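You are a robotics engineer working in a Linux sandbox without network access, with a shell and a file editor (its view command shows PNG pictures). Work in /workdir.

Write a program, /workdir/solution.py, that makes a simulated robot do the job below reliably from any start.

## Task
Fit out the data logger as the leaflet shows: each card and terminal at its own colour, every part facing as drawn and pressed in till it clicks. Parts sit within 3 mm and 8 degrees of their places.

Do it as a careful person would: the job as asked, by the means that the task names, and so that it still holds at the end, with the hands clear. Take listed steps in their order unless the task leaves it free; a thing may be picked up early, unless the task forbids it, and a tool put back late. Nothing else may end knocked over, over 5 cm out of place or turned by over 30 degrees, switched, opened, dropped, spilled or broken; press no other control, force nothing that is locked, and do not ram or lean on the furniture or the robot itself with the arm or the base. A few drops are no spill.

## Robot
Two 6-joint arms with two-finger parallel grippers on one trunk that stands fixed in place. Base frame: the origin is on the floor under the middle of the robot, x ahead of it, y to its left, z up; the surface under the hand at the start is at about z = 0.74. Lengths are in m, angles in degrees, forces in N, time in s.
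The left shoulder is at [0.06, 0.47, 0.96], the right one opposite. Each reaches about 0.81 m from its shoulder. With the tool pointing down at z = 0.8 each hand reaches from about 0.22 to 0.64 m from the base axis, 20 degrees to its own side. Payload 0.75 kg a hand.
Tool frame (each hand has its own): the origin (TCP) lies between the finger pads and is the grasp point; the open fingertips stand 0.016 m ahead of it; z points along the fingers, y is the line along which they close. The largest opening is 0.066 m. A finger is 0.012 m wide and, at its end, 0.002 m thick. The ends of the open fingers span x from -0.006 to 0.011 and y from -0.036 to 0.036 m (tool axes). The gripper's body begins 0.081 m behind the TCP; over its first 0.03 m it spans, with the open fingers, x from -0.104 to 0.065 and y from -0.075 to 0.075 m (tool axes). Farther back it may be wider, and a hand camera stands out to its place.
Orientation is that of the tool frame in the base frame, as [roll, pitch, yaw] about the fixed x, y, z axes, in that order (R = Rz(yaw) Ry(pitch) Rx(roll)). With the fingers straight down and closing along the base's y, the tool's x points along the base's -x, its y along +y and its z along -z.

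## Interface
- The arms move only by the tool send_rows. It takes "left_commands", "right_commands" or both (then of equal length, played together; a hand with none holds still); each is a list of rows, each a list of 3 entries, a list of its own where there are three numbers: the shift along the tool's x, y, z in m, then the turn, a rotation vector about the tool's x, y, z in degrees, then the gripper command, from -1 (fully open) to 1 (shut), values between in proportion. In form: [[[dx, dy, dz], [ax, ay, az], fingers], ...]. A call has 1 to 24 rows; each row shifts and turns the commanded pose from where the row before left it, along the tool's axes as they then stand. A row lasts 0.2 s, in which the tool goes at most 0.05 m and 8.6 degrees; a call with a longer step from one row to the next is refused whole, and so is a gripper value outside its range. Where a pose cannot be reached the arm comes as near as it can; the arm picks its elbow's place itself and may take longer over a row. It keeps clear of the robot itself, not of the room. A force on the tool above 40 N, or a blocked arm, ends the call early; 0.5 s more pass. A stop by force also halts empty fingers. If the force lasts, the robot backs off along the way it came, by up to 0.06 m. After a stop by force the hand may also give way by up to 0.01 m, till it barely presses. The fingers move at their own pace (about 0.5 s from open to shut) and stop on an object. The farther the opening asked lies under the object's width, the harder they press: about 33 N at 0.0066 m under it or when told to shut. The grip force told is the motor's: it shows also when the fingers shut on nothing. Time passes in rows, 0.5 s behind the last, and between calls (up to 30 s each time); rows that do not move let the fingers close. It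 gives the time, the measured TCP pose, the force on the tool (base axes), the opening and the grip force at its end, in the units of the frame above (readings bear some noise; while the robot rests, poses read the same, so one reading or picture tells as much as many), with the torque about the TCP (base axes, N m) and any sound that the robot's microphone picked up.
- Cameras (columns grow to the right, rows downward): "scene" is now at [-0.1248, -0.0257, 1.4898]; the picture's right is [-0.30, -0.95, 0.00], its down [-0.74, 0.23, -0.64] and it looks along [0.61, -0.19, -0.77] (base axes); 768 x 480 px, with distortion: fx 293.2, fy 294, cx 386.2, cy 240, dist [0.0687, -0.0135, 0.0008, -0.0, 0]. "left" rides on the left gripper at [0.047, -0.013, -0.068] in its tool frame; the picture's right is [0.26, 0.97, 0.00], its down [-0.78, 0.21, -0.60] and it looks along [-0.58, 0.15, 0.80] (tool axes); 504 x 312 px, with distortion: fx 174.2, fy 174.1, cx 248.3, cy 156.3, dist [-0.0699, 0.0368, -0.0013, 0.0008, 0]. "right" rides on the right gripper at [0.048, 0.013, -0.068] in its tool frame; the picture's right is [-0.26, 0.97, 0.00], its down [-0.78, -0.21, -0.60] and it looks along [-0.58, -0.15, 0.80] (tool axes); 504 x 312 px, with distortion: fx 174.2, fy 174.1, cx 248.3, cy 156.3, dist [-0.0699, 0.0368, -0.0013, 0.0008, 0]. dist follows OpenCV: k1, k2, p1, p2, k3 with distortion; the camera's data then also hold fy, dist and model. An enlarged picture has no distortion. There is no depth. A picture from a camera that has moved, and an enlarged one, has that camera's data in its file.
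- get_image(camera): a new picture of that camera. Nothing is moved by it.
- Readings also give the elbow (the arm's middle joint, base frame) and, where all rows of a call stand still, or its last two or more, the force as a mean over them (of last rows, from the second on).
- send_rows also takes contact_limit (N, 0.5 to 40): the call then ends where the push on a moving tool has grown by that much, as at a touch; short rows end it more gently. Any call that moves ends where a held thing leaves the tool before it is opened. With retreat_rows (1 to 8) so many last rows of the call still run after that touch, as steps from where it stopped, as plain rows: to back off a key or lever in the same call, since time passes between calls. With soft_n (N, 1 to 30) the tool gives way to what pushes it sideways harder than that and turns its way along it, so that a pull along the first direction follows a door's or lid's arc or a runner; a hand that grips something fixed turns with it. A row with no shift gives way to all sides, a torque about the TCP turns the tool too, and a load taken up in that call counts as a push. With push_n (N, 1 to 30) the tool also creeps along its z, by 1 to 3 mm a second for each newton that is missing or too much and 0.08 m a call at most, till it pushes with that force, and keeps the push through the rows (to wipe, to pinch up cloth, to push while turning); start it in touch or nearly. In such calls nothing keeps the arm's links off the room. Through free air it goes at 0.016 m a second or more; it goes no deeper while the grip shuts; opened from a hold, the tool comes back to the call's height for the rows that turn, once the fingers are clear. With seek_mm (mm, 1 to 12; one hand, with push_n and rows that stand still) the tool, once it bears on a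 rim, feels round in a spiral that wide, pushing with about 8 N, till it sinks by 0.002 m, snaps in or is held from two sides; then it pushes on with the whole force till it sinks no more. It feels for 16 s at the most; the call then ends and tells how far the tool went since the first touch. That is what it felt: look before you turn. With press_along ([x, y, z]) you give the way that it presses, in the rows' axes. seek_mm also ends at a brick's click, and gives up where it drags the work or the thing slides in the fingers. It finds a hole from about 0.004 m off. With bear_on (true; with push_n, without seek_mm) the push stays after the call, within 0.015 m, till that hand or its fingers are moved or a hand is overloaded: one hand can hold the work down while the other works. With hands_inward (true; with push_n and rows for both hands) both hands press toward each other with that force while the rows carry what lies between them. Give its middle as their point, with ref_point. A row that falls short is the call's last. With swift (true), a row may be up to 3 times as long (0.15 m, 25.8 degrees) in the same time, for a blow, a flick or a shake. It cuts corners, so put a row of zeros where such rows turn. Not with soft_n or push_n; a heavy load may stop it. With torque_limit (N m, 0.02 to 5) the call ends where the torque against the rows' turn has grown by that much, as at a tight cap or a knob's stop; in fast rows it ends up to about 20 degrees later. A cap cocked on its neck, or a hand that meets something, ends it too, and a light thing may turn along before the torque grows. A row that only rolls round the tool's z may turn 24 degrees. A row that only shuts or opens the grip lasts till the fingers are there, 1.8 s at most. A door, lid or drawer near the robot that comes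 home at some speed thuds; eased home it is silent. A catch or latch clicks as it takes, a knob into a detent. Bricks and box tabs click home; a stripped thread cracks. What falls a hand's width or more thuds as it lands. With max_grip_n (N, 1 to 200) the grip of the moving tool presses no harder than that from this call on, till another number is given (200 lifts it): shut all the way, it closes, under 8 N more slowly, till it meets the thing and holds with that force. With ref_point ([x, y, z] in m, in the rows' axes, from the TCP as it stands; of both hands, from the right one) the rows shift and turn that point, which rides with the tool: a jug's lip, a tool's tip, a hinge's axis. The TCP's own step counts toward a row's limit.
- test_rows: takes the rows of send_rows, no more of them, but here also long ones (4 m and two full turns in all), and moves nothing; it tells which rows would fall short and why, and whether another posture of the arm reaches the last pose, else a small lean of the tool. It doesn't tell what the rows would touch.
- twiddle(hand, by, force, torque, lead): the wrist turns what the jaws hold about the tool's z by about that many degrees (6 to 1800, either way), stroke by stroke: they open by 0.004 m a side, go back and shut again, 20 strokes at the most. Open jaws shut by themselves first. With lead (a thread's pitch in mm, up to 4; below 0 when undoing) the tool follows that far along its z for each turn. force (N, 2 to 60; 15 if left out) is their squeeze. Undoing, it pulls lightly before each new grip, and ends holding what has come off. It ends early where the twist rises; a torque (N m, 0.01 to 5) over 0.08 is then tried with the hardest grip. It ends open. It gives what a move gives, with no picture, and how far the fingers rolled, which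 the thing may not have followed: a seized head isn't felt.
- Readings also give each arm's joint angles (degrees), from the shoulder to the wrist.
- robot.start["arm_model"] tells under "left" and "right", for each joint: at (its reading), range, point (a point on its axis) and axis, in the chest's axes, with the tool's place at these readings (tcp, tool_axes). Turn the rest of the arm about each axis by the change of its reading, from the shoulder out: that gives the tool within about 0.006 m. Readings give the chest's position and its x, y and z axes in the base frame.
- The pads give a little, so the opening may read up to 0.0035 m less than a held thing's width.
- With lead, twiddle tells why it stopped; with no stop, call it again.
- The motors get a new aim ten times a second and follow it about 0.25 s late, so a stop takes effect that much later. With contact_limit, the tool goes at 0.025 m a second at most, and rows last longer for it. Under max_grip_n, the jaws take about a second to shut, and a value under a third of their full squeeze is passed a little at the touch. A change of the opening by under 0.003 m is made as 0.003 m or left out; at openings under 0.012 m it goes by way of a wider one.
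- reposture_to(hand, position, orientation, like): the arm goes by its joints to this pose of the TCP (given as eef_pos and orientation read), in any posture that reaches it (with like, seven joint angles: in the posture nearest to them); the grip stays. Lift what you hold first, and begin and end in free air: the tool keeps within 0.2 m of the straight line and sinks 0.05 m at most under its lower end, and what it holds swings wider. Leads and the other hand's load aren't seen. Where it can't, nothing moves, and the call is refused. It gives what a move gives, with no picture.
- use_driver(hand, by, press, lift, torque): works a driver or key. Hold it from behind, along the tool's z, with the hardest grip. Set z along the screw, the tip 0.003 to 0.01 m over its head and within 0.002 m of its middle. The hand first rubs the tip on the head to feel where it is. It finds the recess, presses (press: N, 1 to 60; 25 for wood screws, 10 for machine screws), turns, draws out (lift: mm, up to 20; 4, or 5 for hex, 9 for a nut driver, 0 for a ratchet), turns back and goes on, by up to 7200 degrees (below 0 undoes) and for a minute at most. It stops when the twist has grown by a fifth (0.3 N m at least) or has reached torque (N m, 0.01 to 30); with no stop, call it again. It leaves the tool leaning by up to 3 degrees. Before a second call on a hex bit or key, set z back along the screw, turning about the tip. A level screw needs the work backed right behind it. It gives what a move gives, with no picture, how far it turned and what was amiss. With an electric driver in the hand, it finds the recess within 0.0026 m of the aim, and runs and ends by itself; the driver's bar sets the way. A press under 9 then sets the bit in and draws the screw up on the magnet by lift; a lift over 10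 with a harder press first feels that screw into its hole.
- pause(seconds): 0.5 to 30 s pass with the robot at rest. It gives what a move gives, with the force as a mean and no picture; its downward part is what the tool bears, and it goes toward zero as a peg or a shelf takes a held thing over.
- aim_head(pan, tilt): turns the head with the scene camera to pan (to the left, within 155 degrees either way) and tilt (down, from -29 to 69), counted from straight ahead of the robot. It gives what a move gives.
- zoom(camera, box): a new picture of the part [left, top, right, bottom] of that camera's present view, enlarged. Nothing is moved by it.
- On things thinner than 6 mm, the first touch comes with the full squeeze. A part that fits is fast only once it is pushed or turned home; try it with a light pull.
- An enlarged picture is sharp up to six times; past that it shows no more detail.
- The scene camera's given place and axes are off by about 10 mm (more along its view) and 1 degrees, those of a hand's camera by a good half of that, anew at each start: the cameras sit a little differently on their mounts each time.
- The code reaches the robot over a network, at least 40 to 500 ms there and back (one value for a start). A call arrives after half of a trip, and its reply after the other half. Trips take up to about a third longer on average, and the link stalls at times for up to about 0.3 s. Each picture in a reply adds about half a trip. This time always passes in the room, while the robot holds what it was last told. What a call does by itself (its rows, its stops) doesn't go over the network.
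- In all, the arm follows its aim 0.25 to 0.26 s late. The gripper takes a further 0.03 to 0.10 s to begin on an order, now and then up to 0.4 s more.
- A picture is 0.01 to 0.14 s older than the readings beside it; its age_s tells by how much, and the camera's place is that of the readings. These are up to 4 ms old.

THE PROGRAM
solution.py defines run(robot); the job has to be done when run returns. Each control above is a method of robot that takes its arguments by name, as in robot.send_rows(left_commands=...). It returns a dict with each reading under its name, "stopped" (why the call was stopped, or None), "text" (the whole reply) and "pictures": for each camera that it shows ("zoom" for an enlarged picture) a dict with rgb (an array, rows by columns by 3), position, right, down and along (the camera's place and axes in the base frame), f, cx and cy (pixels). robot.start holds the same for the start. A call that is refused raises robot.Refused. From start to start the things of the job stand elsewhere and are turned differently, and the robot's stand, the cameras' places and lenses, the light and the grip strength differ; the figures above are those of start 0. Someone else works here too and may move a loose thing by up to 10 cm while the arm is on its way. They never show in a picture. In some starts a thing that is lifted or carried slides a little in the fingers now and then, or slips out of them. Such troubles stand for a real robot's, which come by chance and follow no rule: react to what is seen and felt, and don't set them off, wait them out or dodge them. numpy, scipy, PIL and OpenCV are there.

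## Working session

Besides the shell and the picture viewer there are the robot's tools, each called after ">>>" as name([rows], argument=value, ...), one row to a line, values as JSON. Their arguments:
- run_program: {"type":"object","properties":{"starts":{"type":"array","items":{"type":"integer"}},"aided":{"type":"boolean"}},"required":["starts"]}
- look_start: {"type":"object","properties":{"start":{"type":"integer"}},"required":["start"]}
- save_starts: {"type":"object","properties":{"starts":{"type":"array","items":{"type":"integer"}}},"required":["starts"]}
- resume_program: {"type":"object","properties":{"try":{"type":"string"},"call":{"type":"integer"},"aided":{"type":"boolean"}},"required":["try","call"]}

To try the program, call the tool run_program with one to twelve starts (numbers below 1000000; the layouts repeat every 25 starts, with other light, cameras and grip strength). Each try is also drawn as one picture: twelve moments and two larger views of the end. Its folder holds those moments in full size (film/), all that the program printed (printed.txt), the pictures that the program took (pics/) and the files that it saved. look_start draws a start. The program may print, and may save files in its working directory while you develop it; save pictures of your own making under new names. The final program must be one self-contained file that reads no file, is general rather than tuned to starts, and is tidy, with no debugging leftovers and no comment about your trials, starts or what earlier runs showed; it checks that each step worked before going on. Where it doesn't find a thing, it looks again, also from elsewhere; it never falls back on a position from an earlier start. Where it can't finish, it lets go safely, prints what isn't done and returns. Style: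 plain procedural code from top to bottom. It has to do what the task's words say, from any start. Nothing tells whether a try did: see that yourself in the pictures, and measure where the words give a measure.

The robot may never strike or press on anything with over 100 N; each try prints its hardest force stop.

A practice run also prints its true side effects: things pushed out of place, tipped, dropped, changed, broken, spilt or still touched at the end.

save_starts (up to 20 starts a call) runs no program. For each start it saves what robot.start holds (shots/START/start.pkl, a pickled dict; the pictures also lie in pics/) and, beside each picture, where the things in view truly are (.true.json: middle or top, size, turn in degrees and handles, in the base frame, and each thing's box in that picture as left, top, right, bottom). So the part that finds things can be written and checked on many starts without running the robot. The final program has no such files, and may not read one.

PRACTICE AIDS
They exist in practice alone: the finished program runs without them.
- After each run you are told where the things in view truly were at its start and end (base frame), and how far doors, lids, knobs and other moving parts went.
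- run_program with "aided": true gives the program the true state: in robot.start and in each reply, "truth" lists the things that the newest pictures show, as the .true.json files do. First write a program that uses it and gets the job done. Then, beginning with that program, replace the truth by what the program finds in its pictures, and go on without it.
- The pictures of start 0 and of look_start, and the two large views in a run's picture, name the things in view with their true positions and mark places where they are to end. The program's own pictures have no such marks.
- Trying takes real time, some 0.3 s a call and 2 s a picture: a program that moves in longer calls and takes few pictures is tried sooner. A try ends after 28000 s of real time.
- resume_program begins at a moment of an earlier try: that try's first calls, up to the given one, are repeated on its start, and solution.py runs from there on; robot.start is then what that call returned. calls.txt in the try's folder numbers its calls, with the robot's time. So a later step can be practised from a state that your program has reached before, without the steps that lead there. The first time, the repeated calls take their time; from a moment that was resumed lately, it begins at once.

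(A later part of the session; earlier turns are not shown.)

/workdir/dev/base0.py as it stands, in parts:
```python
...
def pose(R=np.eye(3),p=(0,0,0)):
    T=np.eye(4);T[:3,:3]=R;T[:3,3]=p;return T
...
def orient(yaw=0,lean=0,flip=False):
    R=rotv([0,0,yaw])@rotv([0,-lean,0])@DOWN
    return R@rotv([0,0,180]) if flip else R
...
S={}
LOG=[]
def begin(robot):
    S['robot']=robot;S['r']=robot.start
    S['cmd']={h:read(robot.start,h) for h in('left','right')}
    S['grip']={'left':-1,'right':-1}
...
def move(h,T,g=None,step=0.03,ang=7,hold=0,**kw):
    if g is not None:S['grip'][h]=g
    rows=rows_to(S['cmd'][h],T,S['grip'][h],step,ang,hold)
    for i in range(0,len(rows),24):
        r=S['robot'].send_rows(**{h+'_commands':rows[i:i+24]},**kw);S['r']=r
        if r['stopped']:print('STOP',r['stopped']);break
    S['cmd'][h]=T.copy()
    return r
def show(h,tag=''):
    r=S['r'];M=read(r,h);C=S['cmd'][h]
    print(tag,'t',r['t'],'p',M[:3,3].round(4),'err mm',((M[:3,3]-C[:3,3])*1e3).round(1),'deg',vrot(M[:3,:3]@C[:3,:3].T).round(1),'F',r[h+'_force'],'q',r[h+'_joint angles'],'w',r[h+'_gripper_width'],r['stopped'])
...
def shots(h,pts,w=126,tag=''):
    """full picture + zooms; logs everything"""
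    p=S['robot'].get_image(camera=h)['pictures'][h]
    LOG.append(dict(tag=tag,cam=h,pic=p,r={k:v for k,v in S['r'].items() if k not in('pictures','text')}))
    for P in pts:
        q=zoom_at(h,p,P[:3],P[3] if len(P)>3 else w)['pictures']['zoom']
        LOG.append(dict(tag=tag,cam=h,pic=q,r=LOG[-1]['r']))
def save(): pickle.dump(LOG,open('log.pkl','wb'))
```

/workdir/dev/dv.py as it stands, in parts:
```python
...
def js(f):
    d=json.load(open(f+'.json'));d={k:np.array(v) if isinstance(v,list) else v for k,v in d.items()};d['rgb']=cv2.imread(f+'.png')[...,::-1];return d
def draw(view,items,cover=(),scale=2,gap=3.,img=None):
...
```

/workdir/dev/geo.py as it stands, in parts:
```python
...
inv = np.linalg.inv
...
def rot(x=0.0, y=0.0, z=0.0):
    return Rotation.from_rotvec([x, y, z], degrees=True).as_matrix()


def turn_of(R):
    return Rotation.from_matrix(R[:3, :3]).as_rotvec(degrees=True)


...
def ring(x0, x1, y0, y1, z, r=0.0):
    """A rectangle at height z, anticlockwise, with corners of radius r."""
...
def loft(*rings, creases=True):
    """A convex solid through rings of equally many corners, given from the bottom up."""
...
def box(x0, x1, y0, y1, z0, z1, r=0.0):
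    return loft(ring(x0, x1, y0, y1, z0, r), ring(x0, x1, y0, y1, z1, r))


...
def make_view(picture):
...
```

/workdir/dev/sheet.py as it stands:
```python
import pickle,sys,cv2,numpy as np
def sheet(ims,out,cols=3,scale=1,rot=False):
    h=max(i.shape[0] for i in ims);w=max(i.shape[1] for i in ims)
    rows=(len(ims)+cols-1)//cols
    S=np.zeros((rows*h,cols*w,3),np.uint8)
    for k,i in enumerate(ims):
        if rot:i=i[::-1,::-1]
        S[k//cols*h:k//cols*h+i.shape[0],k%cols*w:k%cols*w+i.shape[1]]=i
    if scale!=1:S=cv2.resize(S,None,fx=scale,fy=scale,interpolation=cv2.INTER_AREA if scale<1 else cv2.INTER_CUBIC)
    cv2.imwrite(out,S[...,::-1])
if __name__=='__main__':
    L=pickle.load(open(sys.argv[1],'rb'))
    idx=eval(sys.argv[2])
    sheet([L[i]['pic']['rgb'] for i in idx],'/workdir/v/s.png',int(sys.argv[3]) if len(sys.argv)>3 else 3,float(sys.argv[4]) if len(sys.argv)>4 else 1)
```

View /workdir/v/s.png

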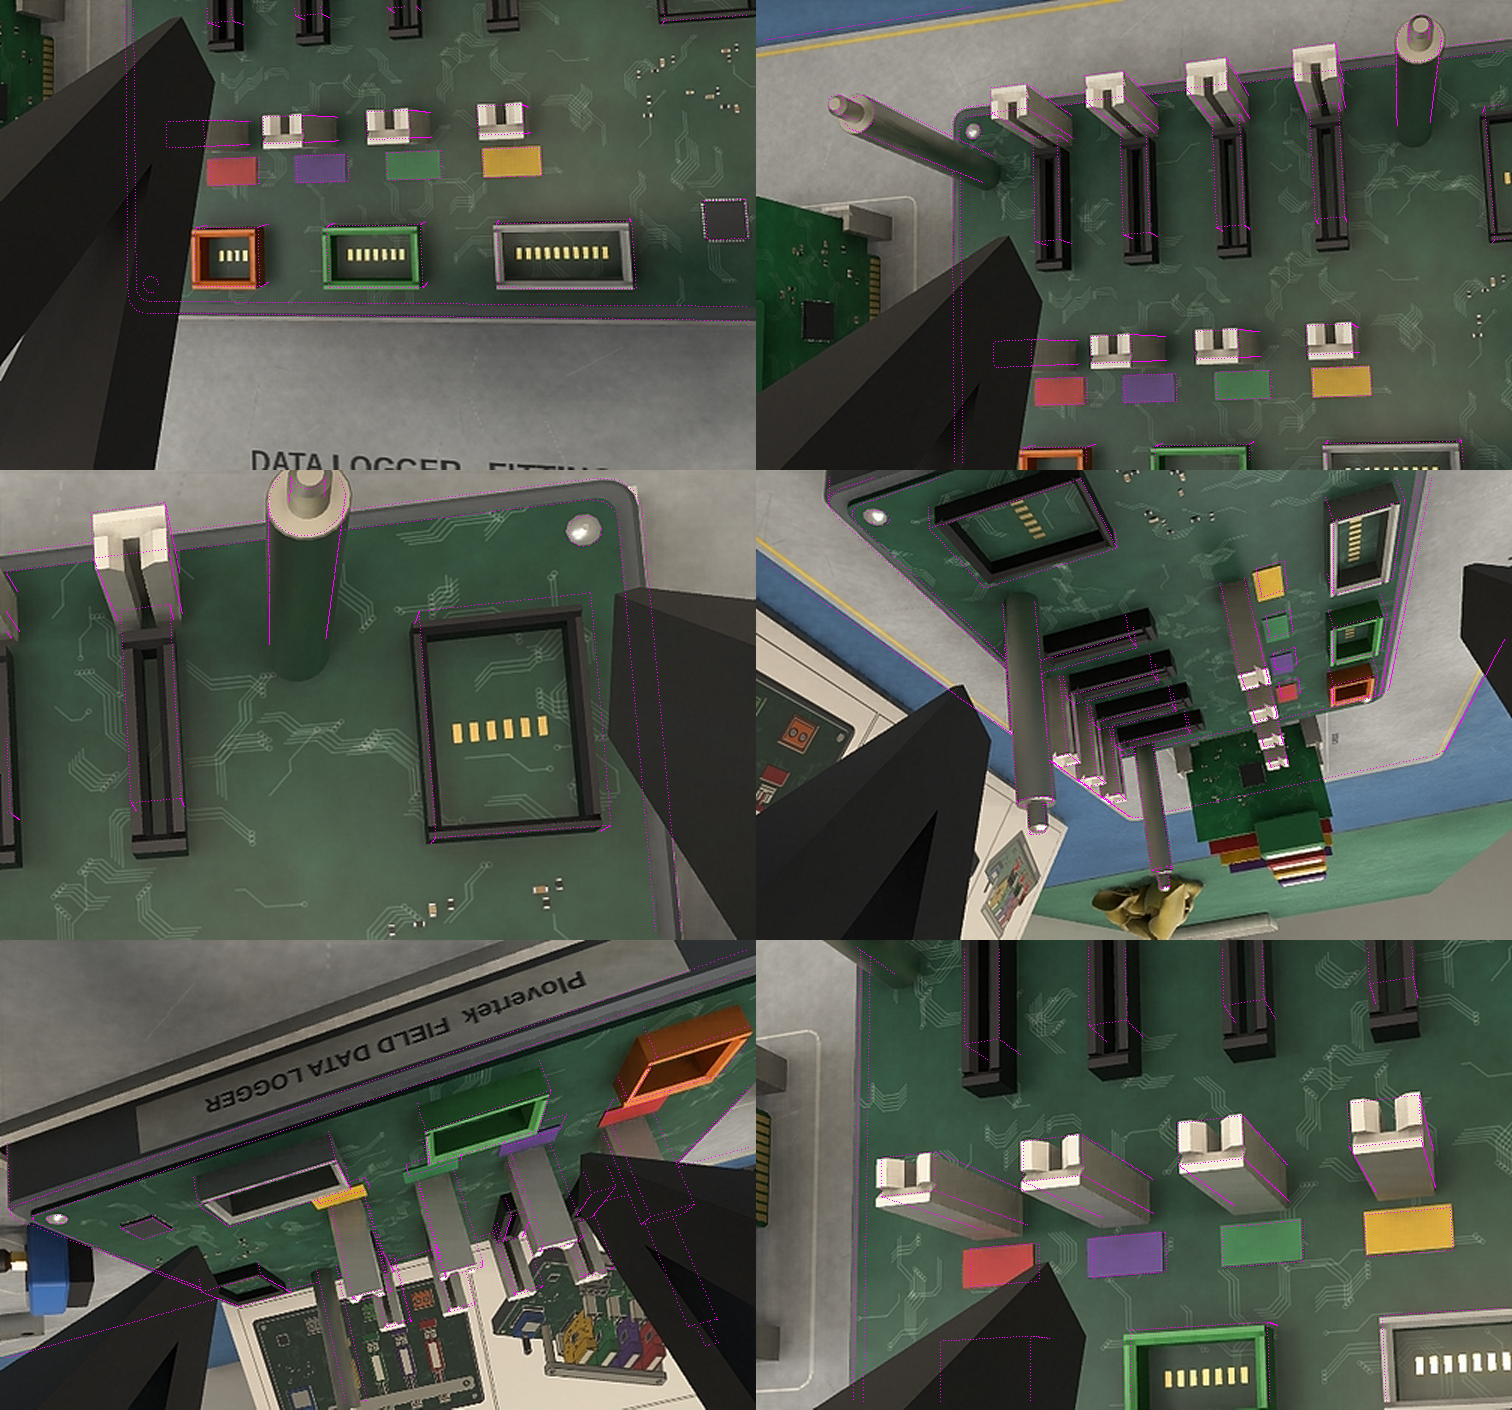

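```bash
cd /workdir/dev; cat > m2.py <<'EOF'
from dv import *
from base0 import read
L=pickle.load(open('../runs/006_start0/log.pkl','rb'))
L5=pickle.load(open('../runs/005_start0/log.pkl','rb'))
ims=[]
def crop(p,box,s):
    im=p['rgb'][box[1]:box[3],box[0]:box[2]];im=(255*(im/255.)**0.5).astype(np.uint8)
    return cv2.resize(im,None,fx=s,fy=s,interpolation=cv2.INTER_CUBIC)
ims=[crop(L[i]['pic'],(0,60,504,312),1.5) for i in(19,23,25,27)]
ims+=[crop(js('../runs/004_start0/pics/032_zoom'),(220,190,556,400),2.25),crop(js('../runs/004_start0/pics/029_zoom'),(220,170,556,380),2.25)]
sheet(ims,'../v/s.png',2)
EOF
python3 m2.py
```

```text
(no output)
```

View /workdir/v/s.png

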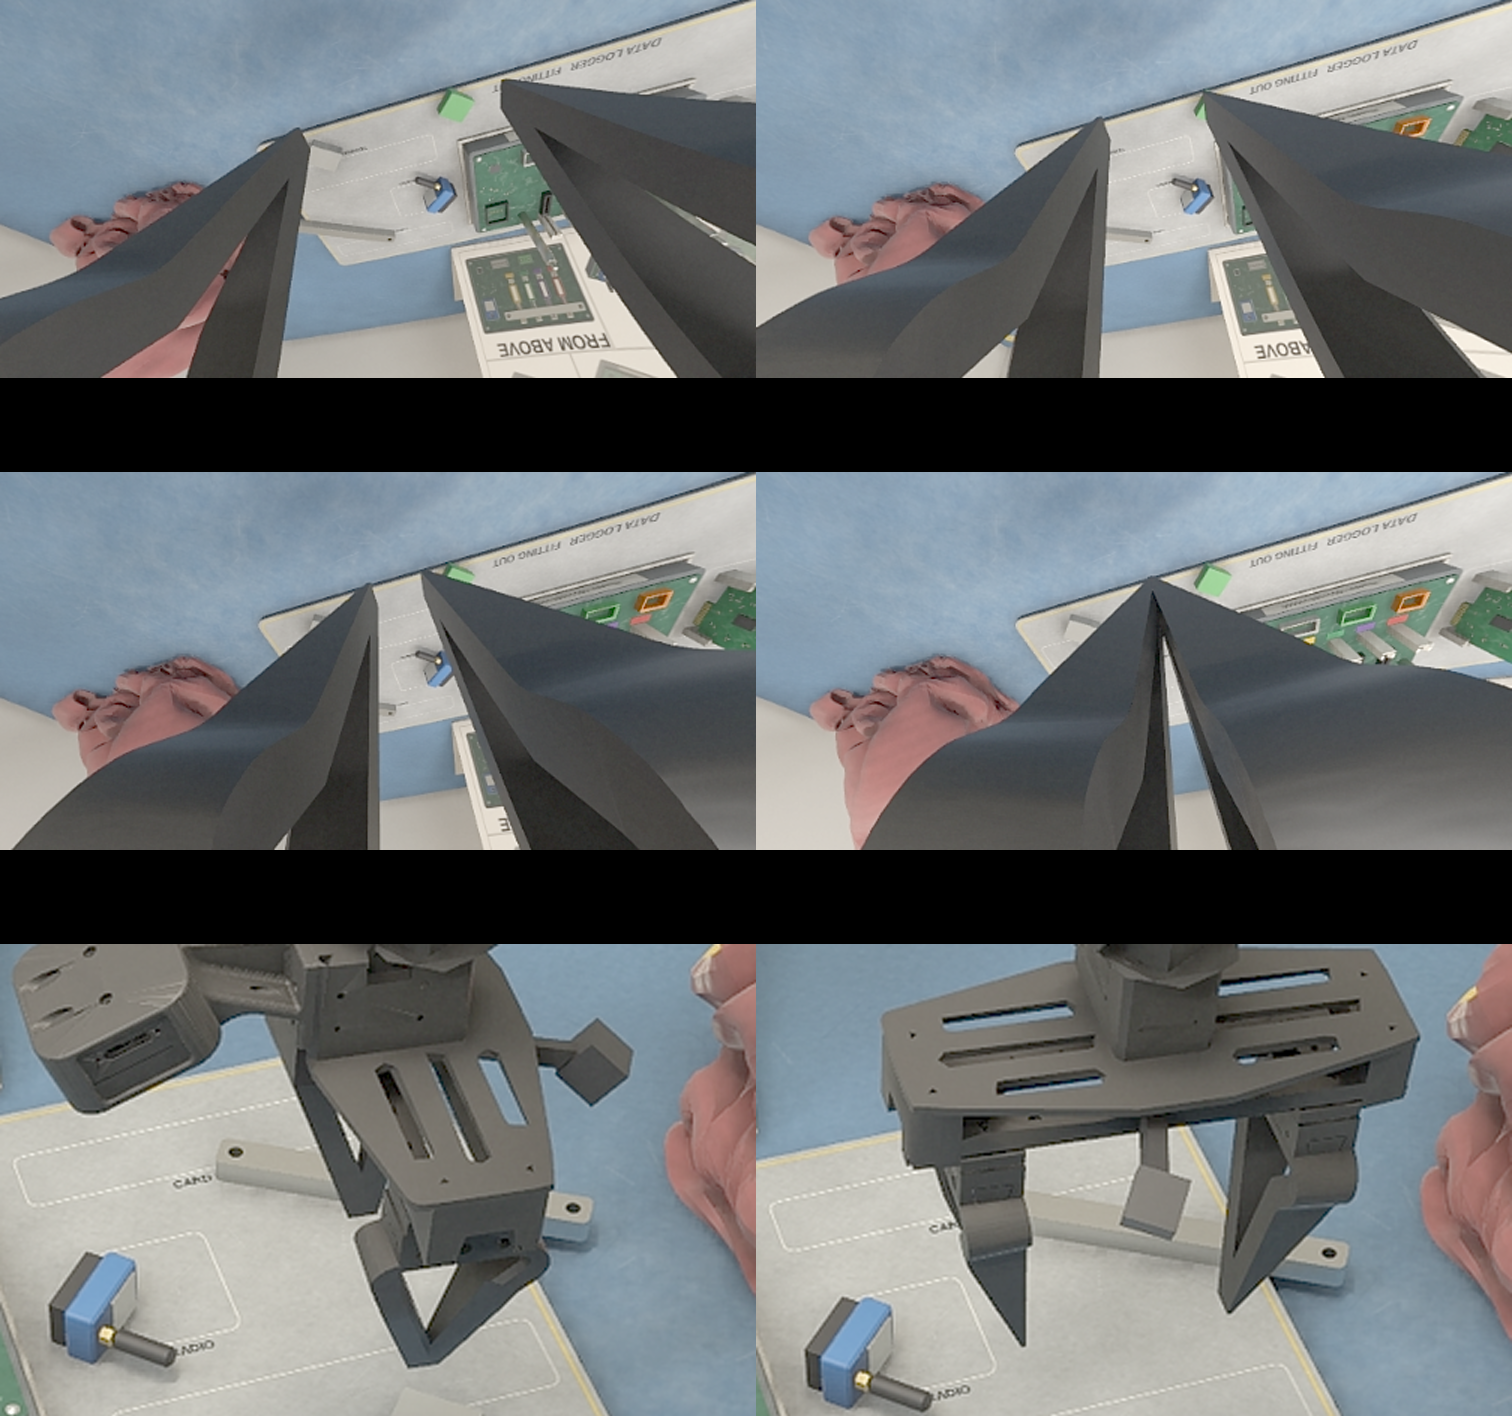

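```bash
cd /workdir/dev && cat > e4.py <<'EOF'
def run(robot):
    begin(robot)
    def go(T,h='right',g=None):
        move(h,T,g,hold=3)
    go(pose(orient(0,0),[0.33,-0.08,0.90]))
    for g in(-1,0,0.7):
        go(S['cmd']['right'],g=g)
        p=robot.get_image(camera='right')['pictures']['right']
        shots('right',[],tag='own')
        for b in([150,80,390,229],):
            LOG.append(dict(tag='own',cam='right',pic=robot.zoom(camera='right',box=b)['pictures']['zoom'],r=LOG[-1]['r']))
    go(pose(orient(-90,40),[0.33,0.25,0.98]),'left')
    go(pose(orient(-90,80),[0.33,0.10,1.0]),'left')
    for yaw in(0,45,90):
        go(pose(orient(yaw,0),[0.33,-0.08,0.90]),g=-1)
        shots('left',[[0.33,-0.08,0.97,260],[0.33,-0.08,0.92,120]],tag='other')
    go(pose(orient(-90,0),[0.33,0.35,1.0]),'left')
    # pressing
    D=[]
    def rec(tag):D.append(dict(tag=tag,cmd=S['cmd']['right'].copy(),r={k:v for k,v in S['r'].items() if k not in('pictures','text')}))
    for yaw,lean,P in((0,0,(0.33,-0.25)),(0,45,(0.38,-0.03)),(90,45,(0.36,-0.22))):
        go(pose(orient(yaw,lean),[*P,0.85]),g=1)
        go(pose(orient(yaw,lean),[*P,0.79]));rec('free')
        for z in(0.77,0.76,0.75,0.74,0.73,0.72,0.71,0.70,0.71,0.72,0.73,0.74,0.75,0.76,0.77,0.79):
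            r=move('right',pose(orient(yaw,lean),[*P,z]),hold=3,step=0.005);rec('press');show('right')
            if r['stopped']:break
            if np.linalg.norm(r['right_force'])>30:break
        go(pose(orient(yaw,lean),[*P,0.85]))
    pickle.dump(D,open('press.pkl','wb'))
    save()
EOF
cat base0.py e4.py > ../solution.py
```

```text
(no output)
```

>>> run_program(starts=[0])

```text
start 0: the program ran to its end; ended at 82 s after 51 calls; force stops 2, the hardest at 43 N; side effects: none; picture: runs/007_start0/film.png
truly, at the start (base frame, m): power card middle [0.543, 0.137, 0.785], turned -90.0 degrees; processor card middle [0.543, 0.217, 0.785], turned -90.0 degrees; input card middle [0.543, 0.097, 0.785], turned -90.0 degrees; memory card middle [0.543, 0.177, 0.785], turned -90.0 degrees; card retainer middle [0.563, -0.31, 0.753], turned -121.0 degrees; radio module middle [0.524, -0.189, 0.76], turned 52.0 degrees; two way terminal middle [0.266, -0.13, 0.746], turned -87.0 degrees; three way terminal middle [0.428, -0.148, 0.754], turned 142.0 degrees; four way terminal middle [0.443, -0.279, 0.754], turned 50.0 degrees; red work t-shirt middle [0.527, -0.512, 0.784], its own corners (two of the hem, then the upper outer ends) [[0.433, -0.52, 0.743], [0.537, -0.494, 0.742], [0.446, -0.637, 0.752], [0.459, -0.453, 0.741]], the middle of its top edge [0.636, -0.544, 0.744], 12% lying open; logger chassis middle [0.543, -0.045, 0.793], turned -90.0 degrees; logger assembly jig middle [0.535, -0.045, 0.755], turned -90.0 degrees; yellow bench cloth middle [0.738, 0.645, 0.764], its own corners [[0.802, 0.673, 0.742], [0.807, 0.585, 0.761], [0.679, 0.571, 0.754], [0.803, 0.756, 0.741]], 17% lying open
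truly, at the end (base frame, m): power card middle [0.543, 0.137, 0.785], turned -90.0 degrees; processor card middle [0.543, 0.217, 0.785], turned -90.0 degrees; input card middle [0.543, 0.097, 0.785], turned -90.0 degrees; memory card middle [0.543, 0.177, 0.785], turned -90.0 degrees; card retainer middle [0.563, -0.31, 0.753], turned -121.0 degrees; radio module middle [0.524, -0.189, 0.76], turned 52.0 degrees; two way terminal middle [0.266, -0.13, 0.746], turned -87.0 degrees; three way terminal middle [0.428, -0.148, 0.754], turned 142.0 degrees; logger chassis middle [0.543, -0.045, 0.793], turned -90.0 degrees; logger assembly jig middle [0.535, -0.045, 0.755], turned -90.0 degrees; red work t-shirt middle [0.527, -0.512, 0.784], its own corners (two of the hem, then the upper outer ends) [[0.433, -0.52, 0.743], [0.537, -0.494, 0.742], [0.446, -0.637, 0.752], [0.459, -0.453, 0.741]], the middle of its top edge [0.636, -0.544, 0.744], 12% lying open; data logger leaflet middle [0.784, 0.025, 0.873], turned -94.0 degrees
.1] F [-2.0, -1.0, 7.2] q [39.0, 25.7, 0.0, 120.5, -0.3, 33.5, 39.1] w 0.0 None
STOP stopped in row 6 (right hand): the force on the tool passed its limit at 43 N (the readings are from after the stop); the commanded pose is now the measured one
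 t 46.6 p [ 0.3337 -0.2476  0.7558] err mm [ 3.7  2.4 15.8] deg [ 0.  -0.5  0.2] F [-0.7, -0.2, 0.1] q [39.3, 25.7, 0.0, 120.3, -0.5, 33.6, 39.4] w 0.0 stopped in row 6 (right hand): the force on the tool passed its limit at 43 N (the readings are from after the stop); the commanded pose is now the measured one
 t 55.9 p [ 0.3824 -0.0323  0.7854] err mm [ 2.4 -2.3 15.4] deg [-0.5 -0.7  0.2] F [-2.3, -4.1, 3.0] q [67.7, 45.1, 0.0, 87.9, -63.7, 47.7, 112.9] w 0.0 None
 t 57.9 p [ 0.383  -0.0317  0.7757] err mm [ 3.  -1.7 15.7] deg [-0.5 -0.7  0.1] F [-3.5, -5.3, 1.4] q [67.7, 46.5, 0.0, 87.5, -64.5, 47.4, 114.1] w 0.0 None
 t 59.9 p [ 0.3833 -0.0308  0.7657] err mm [ 3.3 -0.8 15.7] deg [-0.5 -0.7  0.2] F [-2.2, -5.7, 3.3] q [67.7, 47.9, 0.0, 86.9, -65.2, 47.0, 115.2] w 0.0 None
 t 61.9 p [ 0.3834 -0.0296  0.7633] err mm [ 3.4  0.4 23.3] deg [-0.4 -1.3  0.4] F [-8.5, -12.6, 14.9] q [67.9, 48.5, 0.0, 86.7, -66.3, 47.0, 116.2] w 0.0014 None
 t 63.8 p [ 0.3836 -0.0286  0.7633] err mm [ 3.6  1.4 33.3] deg [-0.5 -2.1  0.5] F [-16.1, -20.4, 28.8] q [68.1, 48.8, 0.0, 86.6, -67.3, 47.4, 117.0] w 0.0024 None
 t 72.5 p [ 0.3732 -0.1258  0.7878] err mm [13.2 94.2 17.8] deg [  0.1  -0.5 -43.5] F [-0.1, -0.9, 2.1] q [48.4, 27.7, 0.0, 126.3, -175.0, 19.2, 176.3] w 0.0 None
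 t 74.5 p [ 0.3734 -0.1282  0.776 ] err mm [13.4 91.8 16. ] deg [ -0.4  -1.2 -42.8] F [-2.6, -1.5, 2.6] q [48.1, 29.7, 0.0, 126.3, -175.8, 20.9, 175.8] w 0.0 None
 t 76.5 p [ 0.3743 -0.1293  0.7653] err mm [14.3 90.7 15.3] deg [ -0.6  -1.5 -42.9] F [-1.9, -2.6, 2.8] q [48.1, 31.7, 0.0, 126.0, -175.2, 22.7, 175.2] w 0.0 None
 t 78.4 p [ 0.3754 -0.1278  0.7625] err mm [15.4 92.2 22.5] deg [  0.1  -2.  -42.9] F [-12.5, -13.1, 22.3] q [48.2, 32.6, 0.0, 125.8, -175.2, 24.3, 175.1] w 0.0 None
STOP stopped in row 3 (right hand): the force on the tool passed its limit at 40 N (the readings are from after the stop); the commanded pose is now the measured one
 t 79.7 p [ 0.3757 -0.1274  0.7623] err mm [15.7 92.6 32.3] deg [  0.4  -2.  -43. ] F [-1.5, -0.5, 4.4] q [48.2, 32.7, 0.0, 125.8, -175.1, 24.7, 175.1] w 0.0 stopped in row 3 (right hand): the force on the tool passed its limit at 40 N (the readings are from after the stop); the commanded pose is now the measured one
```

```bash
cd /workdir/runs/007_start0; cut -c1-170 printed.txt | head -34; python3 /workdir/dev/sheet.py log.pkl "[1,3,5,7,10,13,8,11,14]"
```

```text
 t 40.9 p [ 0.3344 -0.2485  0.7758] err mm [4.4 1.5 5.8] deg [ 0.2 -0.6  0.2] F [0.4, 0.4, 1.8] q [39.0, 22.4, 0.0, 120.4, -0.3, 36.6, 39.1] w 0.0 None
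 t 42.9 p [ 0.3343 -0.2484  0.7649] err mm [4.3 1.6 4.9] deg [ 0.2 -0.6  0.1] F [0.6, 1.0, 1.8] q [39.0, 24.2, 0.0, 120.5, -0.3, 34.8, 39.1] w 0.0 None
 t 44.9 p [ 0.3338 -0.249   0.7555] err mm [3.8 1.  5.5] deg [ 0.  -0.4  0.1] F [-2.0, -1.0, 7.2] q [39.0, 25.7, 0.0, 120.5, -0.3, 33.5, 39.1] w 0.0 None
STOP stopped in row 6 (right hand): the force on the tool passed its limit at 43 N (the readings are from after the stop); the commanded pose is now the measured one
 t 46.6 p [ 0.3337 -0.2476  0.7558] err mm [ 3.7  2.4 15.8] deg [ 0.  -0.5  0.2] F [-0.7, -0.2, 0.1] q [39.3, 25.7, 0.0, 120.3, -0.5, 33.6, 39.4] w 0.0 stopped in row 6 (
 t 55.9 p [ 0.3824 -0.0323  0.7854] err mm [ 2.4 -2.3 15.4] deg [-0.5 -0.7  0.2] F [-2.3, -4.1, 3.0] q [67.7, 45.1, 0.0, 87.9, -63.7, 47.7, 112.9] w 0.0 None
 t 57.9 p [ 0.383  -0.0317  0.7757] err mm [ 3.  -1.7 15.7] deg [-0.5 -0.7  0.1] F [-3.5, -5.3, 1.4] q [67.7, 46.5, 0.0, 87.5, -64.5, 47.4, 114.1] w 0.0 None
 t 59.9 p [ 0.3833 -0.0308  0.7657] err mm [ 3.3 -0.8 15.7] deg [-0.5 -0.7  0.2] F [-2.2, -5.7, 3.3] q [67.7, 47.9, 0.0, 86.9, -65.2, 47.0, 115.2] w 0.0 None
 t 61.9 p [ 0.3834 -0.0296  0.7633] err mm [ 3.4  0.4 23.3] deg [-0.4 -1.3  0.4] F [-8.5, -12.6, 14.9] q [67.9, 48.5, 0.0, 86.7, -66.3, 47.0, 116.2] w 0.0014 None
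 t 63.8 p [ 0.3836 -0.0286  0.7633] err mm [ 3.6  1.4 33.3] deg [-0.5 -2.1  0.5] F [-16.1, -20.4, 28.8] q [68.1, 48.8, 0.0, 86.6, -67.3, 47.4, 117.0] w 0.0024 None
 t 72.5 p [ 0.3732 -0.1258  0.7878] err mm [13.2 94.2 17.8] deg [  0.1  -0.5 -43.5] F [-0.1, -0.9, 2.1] q [48.4, 27.7, 0.0, 126.3, -175.0, 19.2, 176.3] w 0.0 None
 t 74.5 p [ 0.3734 -0.1282  0.776 ] err mm [13.4 91.8 16. ] deg [ -0.4  -1.2 -42.8] F [-2.6, -1.5, 2.6] q [48.1, 29.7, 0.0, 126.3, -175.8, 20.9, 175.8] w 0.0 None
 t 76.5 p [ 0.3743 -0.1293  0.7653] err mm [14.3 90.7 15.3] deg [ -0.6  -1.5 -42.9] F [-1.9, -2.6, 2.8] q [48.1, 31.7, 0.0, 126.0, -175.2, 22.7, 175.2] w 0.0 None
 t 78.4 p [ 0.3754 -0.1278  0.7625] err mm [15.4 92.2 22.5] deg [  0.1  -2.  -42.9] F [-12.5, -13.1, 22.3] q [48.2, 32.6, 0.0, 125.8, -175.2, 24.3, 175.1] w 0.0 None
STOP stopped in row 3 (right hand): the force on the tool passed its limit at 40 N (the readings are from after the stop); the commanded pose is now the measured one
 t 79.7 p [ 0.3757 -0.1274  0.7623] err mm [15.7 92.6 32.3] deg [  0.4  -2.  -43. ] F [-1.5, -0.5, 4.4] q [48.2, 32.7, 0.0, 125.8, -175.1, 24.7, 175.1] w 0.0 stopped in r
```

View /workdir/v/s.png

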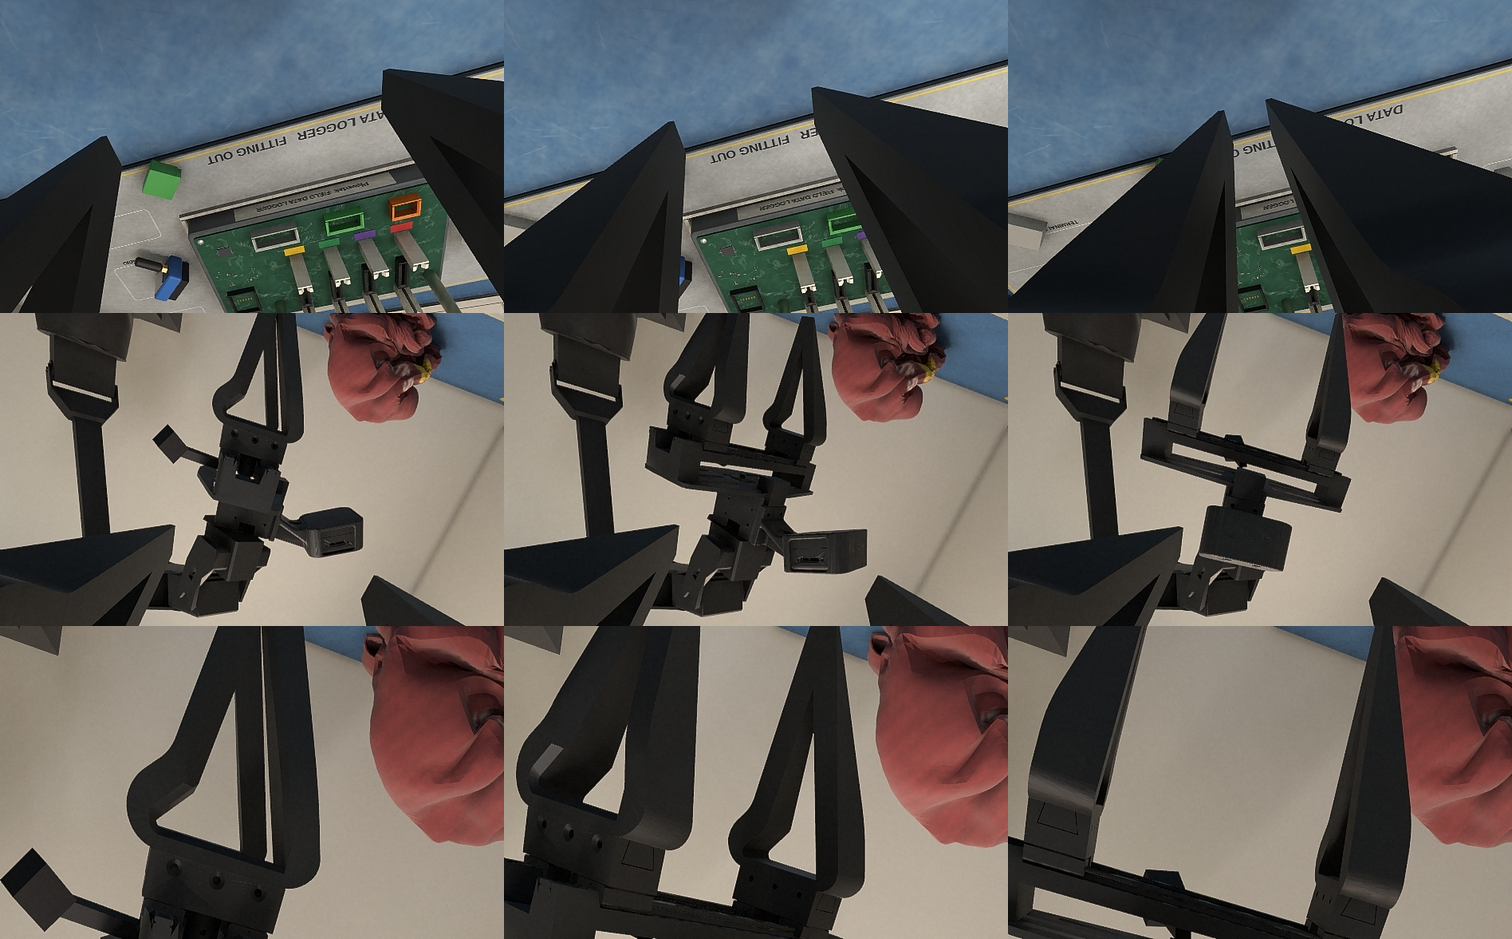

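```bash
cd /workdir/dev; cat > kin0.py <<'EOF'
from geo import *
import pickle
def rx(a):return rot(a,0,0)
def ry(a):return rot(0,a,0)
def rz(a):return rot(0,0,a)
SIDE={'right':-1,'left':1}
def fk(h,q):
    s=SIDE[h];S=np.array([60,470*s,960.])
    R1=rz(-s*q[0]);R2=R1@ry(q[1]);E=S+R2@[60,0,300];R3=R2@ry(q[2]);W=E+R3@[0,0,300]
    R4=R3@rz(-s*q[3]);R5=R4@ry(q[4]);R6=R5@rz(-s*q[5]);P=W+R6@[0,0,199.7]
    ax=[-s*R1[:,2],R2[:,1],R3[:,1],-s*R4[:,2],R5[:,1],-s*R6[:,2]];pt=[S,S,E,W,W,W]
    J=np.array([np.r_[np.cross(a,P-p)/1e3,a] for a,p in zip(ax,pt)]).T
    return pose(R6,P),E,J
def Q(r,h):return np.delete(r[h+'_joint angles'],2)
def rd(r,h):return pose(Rotation.from_euler('xyz',r[h+'_orientation'],degrees=True).as_matrix(),np.array(r[h+'_eef_pos'])*1e3)
def ikn(h,T,q):
    q=np.array(q,float)
    for i in range(20):
        M,_,J=fk(h,q);q+=np.degrees(np.linalg.solve(J,np.r_[(T[:3,3]-M[:3,3])/1e3,np.radians(turn_of(T[:3,:3]@M[:3,:3].T))]))
    return q
if __name__=='__main__':
    np.set_printoptions(precision=2,suppress=True,linewidth=200)
    L=pickle.load(open('../runs/005_start0/log.pkl','rb'))
    for l in L[::5]:
        for h in SIDE:
            T,E,J=fk(h,Q(l['r'],h));M=rd(l['r'],h);print(h,(T[:3,3]-M[:3,3]),turn_of(T[:3,:3]@M[:3,:3].T),E-np.array(l['r'][h+'_elbow'])*1e3)
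    D=pickle.load(open('../runs/007_start0/press.pkl','rb'));off=0
    for d in D[:12]:
        r=d['r'];C=d['cmd'].copy();C[:3,3]*=1e3
        if r['stopped']:off=rd(r,'right')@inv(C);C=rd(r,'right');off=C[:3,3]-d['cmd'][:3,3]*1e3;continue
        C[:3,3]+=off
        q=ikn('right',rd(r,'right'),Q(r,'right'));qc=ikn('right',C,q);J=fk('right',q)[2]
        print('dq',qc-q,'tau',-J.T@np.r_[r['right_mean force'],r['right_torque']],r['right_mean force'],r['right_torque'])
EOF
python3 kin0.py
```

```text
right [ 0.48  0.23 -0.04] [-0.01 -0.1  -0.  ] [ 0.04  0.33 -0.1 ]
left [ 0.12  0.33 -0.43] [-0.04  0.15 -0.04] [0.75 0.08 0.42]
right [-0.08  0.42  0.09] [ 0.03 -0.08  0.04] [0.09 0.21 0.28]
left [0.46 0.51 0.05] [ 0.01  0.07 -0.04] [0.75 0.08 0.42]
right [ 0.27  0.   -0.15] [-0.07 -0.03  0.08] [-0.01  0.33  0.26]
left [ 0.46  0.51 -0.05] [ 0.01  0.07 -0.04] [0.75 0.08 0.42]
right [0.55 0.22 0.07] [ 0.   -0.04  0.09] [ 0.9   0.62 -0.53]
left [ 0.36  0.51 -0.05] [ 0.01  0.07 -0.04] [0.75 0.08 0.42]
right [-0.12  0.54 -0.14] [-0.04  0.01 -0.05] [-0.4   0.36 -0.41]
left [0.24 0.04 0.06] [-0.02  0.1  -0.01] [0.75 0.08 0.42]
right [0.28 0.35 0.27] [ 0.04  0.   -0.02] [-0.46 -0.09  0.21]
left [ 0.47  0.03 -0.09] [0.02 0.03 0.04] [ 0.67 -0.6  -0.35]
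right [0.13 0.18 0.17] [0.04 0.01 0.08] [ 0.19 -0.26  0.31]
left [-0.24 -0.18 -0.71] [ 0.08  0.04 -0.06] [ 0.31 -0.05  0.14]
dq [ 0.14  0.34  0.78  0.34 -0.53  0.18] tau [-0.08  0.67  0.75  0.02  0.16  0.03] [0.89, 0.89, 1.58] [-0.08, 0.06, 0.03]
dq [ 0.14  0.65  0.58  0.37 -0.64  0.04] tau [ 0.    0.81  0.7  -0.01  0.08  0.  ] [0.79, 0.62, 2.14] [-0.07, 0.11, 0.0]
dq [ 0.11  0.54  0.54  0.39 -0.48 -0.1 ] tau [0.08 0.73 0.66 0.02 0.1  0.01] [0.94, 0.42, 1.81] [-0.04, 0.1, 0.01]
dq [ 0.12  0.64  0.55  0.46 -0.88 -0.16] tau [-0.03  1.86  0.29  0.03 -0.43  0.05] [-1.12, -0.97, 6.54] [-0.06, 0.13, 0.05]
dq [-0.17  0.36 -1.29  1.62 -0.02 -1.6 ] tau [ 0.38  0.65 -0.42 -0.1  -0.65 -0.03] [-1.31, -2.64, 2.2] [-0.06, 0.0, -0.1]
dq [-0.15  0.41 -1.44  1.55 -0.09 -1.34] tau [ 0.79  0.32 -1.39 -0.35 -1.12 -0.04] [-2.49, -5.52, 2.67] [-0.04, -0.01, -0.1]
dq [-0.12  0.29 -1.13  1.37 -0.24 -1.15] tau [ 0.79  0.34 -1.32 -0.27 -1.16  0.01] [-2.3, -5.23, 2.8] [-0.12, -0.06, -0.11]
dq [-0.12  0.18 -0.9   1.32 -0.25 -0.97] tau [ 0.57  0.57 -1.11 -0.29 -1.05 -0.03] [-2.52, -4.78, 3.21] [-0.09, -0.01, -0.13]
dq [-0.3   1.01 -1.12  1.56 -0.74 -0.81] tau [ 0.13  5.26 -1.18 -0.2  -2.67  0.1 ] [-8.75, -12.36, 15.76] [-0.13, 0.19, 0.01]
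dq [-0.53  2.1  -1.45  1.79 -1.53 -0.48] tau [-0.25  9.83 -1.34 -0.17 -4.53  0.17] [-15.27, -19.96, 28.17] [-0.26, 0.27, -0.03]
dq [ -28.54    0.46    0.35 -107.76   27.23   47.53] tau [-0.07  0.84  0.36 -0.03 -0.15 -0.05] [-0.45, -0.17, 2.09] [-0.03, 0.08, -0.03]
```

```bash
cd /workdir/dev; cat > m2.py <<'EOF'
from dv import *
from kin0 import rd
L=pickle.load(open('../runs/007_start0/log.pkl','rb'))
par=dict(tz=16.,ta=-5.,tb=7.,ti=0.,to=1.5,ba=-15.,bb=17.,bi=1.5,bo=14.)
def finger(p,w,s):
    globals().update(p)
    def rg(a,b,i,o,z):
        y=sorted((s*(w/2+i),s*(w/2+o)));return ring(a,b,y[0],y[1],z)
    return loft(rg(ba,bb,bi,bo,-25),rg(ta,tb,ti,to,tz),creases=False)
import dv
def bundle2(par,free):
    from scipy.optimize import least_squares
    pass
views=[]
for i,l in enumerate(L):
    if l['pic']['f']<200:continue
    v=make_view(l['pic']);v['T']=inv(rd(l['r'],'right'))@v['T'];v['w']=l['r']['right_gripper_width']*1e3;v['tag']=l['tag'];views.append(v)
    if l['tag']=='own':print(v['T'].round(3)[:3])
body=[box(-26,32,-22,22,-60,-35),box(-20,22,-75,75,-110,-81),box(-104,-50,-24,24,-135,-95),box(40,62,3,23,-85,-62),box(-25,25,-25,25,-200,-110)]
if __name__=='__main__':
    ims=[draw(v,[([finger(par,v['w'],s) for s in(-1,1)],np.eye(4))]+([(body,np.eye(4))] if v['tag']!='own' else []),scale=1.5,gap=2) for v in [views[i] for i in (0,2,3,4,7,8)]]
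    sheet(ims,'../v/s.png',2)
EOF
python3 m2.py
```

```text
[[ -0.257  -0.776  -0.576  46.156]
 [  0.966  -0.207  -0.153  12.171]
 [ -0.     -0.596   0.803 -67.709]]
[[ -0.257  -0.776  -0.576  46.338]
 [  0.966  -0.206  -0.153  12.274]
 [ -0.     -0.596   0.803 -67.491]]
[[-2.5600e-01 -7.7600e-01 -5.7700e-01  4.6522e+01]
 [ 9.6700e-01 -2.0700e-01 -1.5200e-01  1.1958e+01]
 [-2.0000e-03 -5.9600e-01  8.0300e-01 -6.7392e+01]]
```

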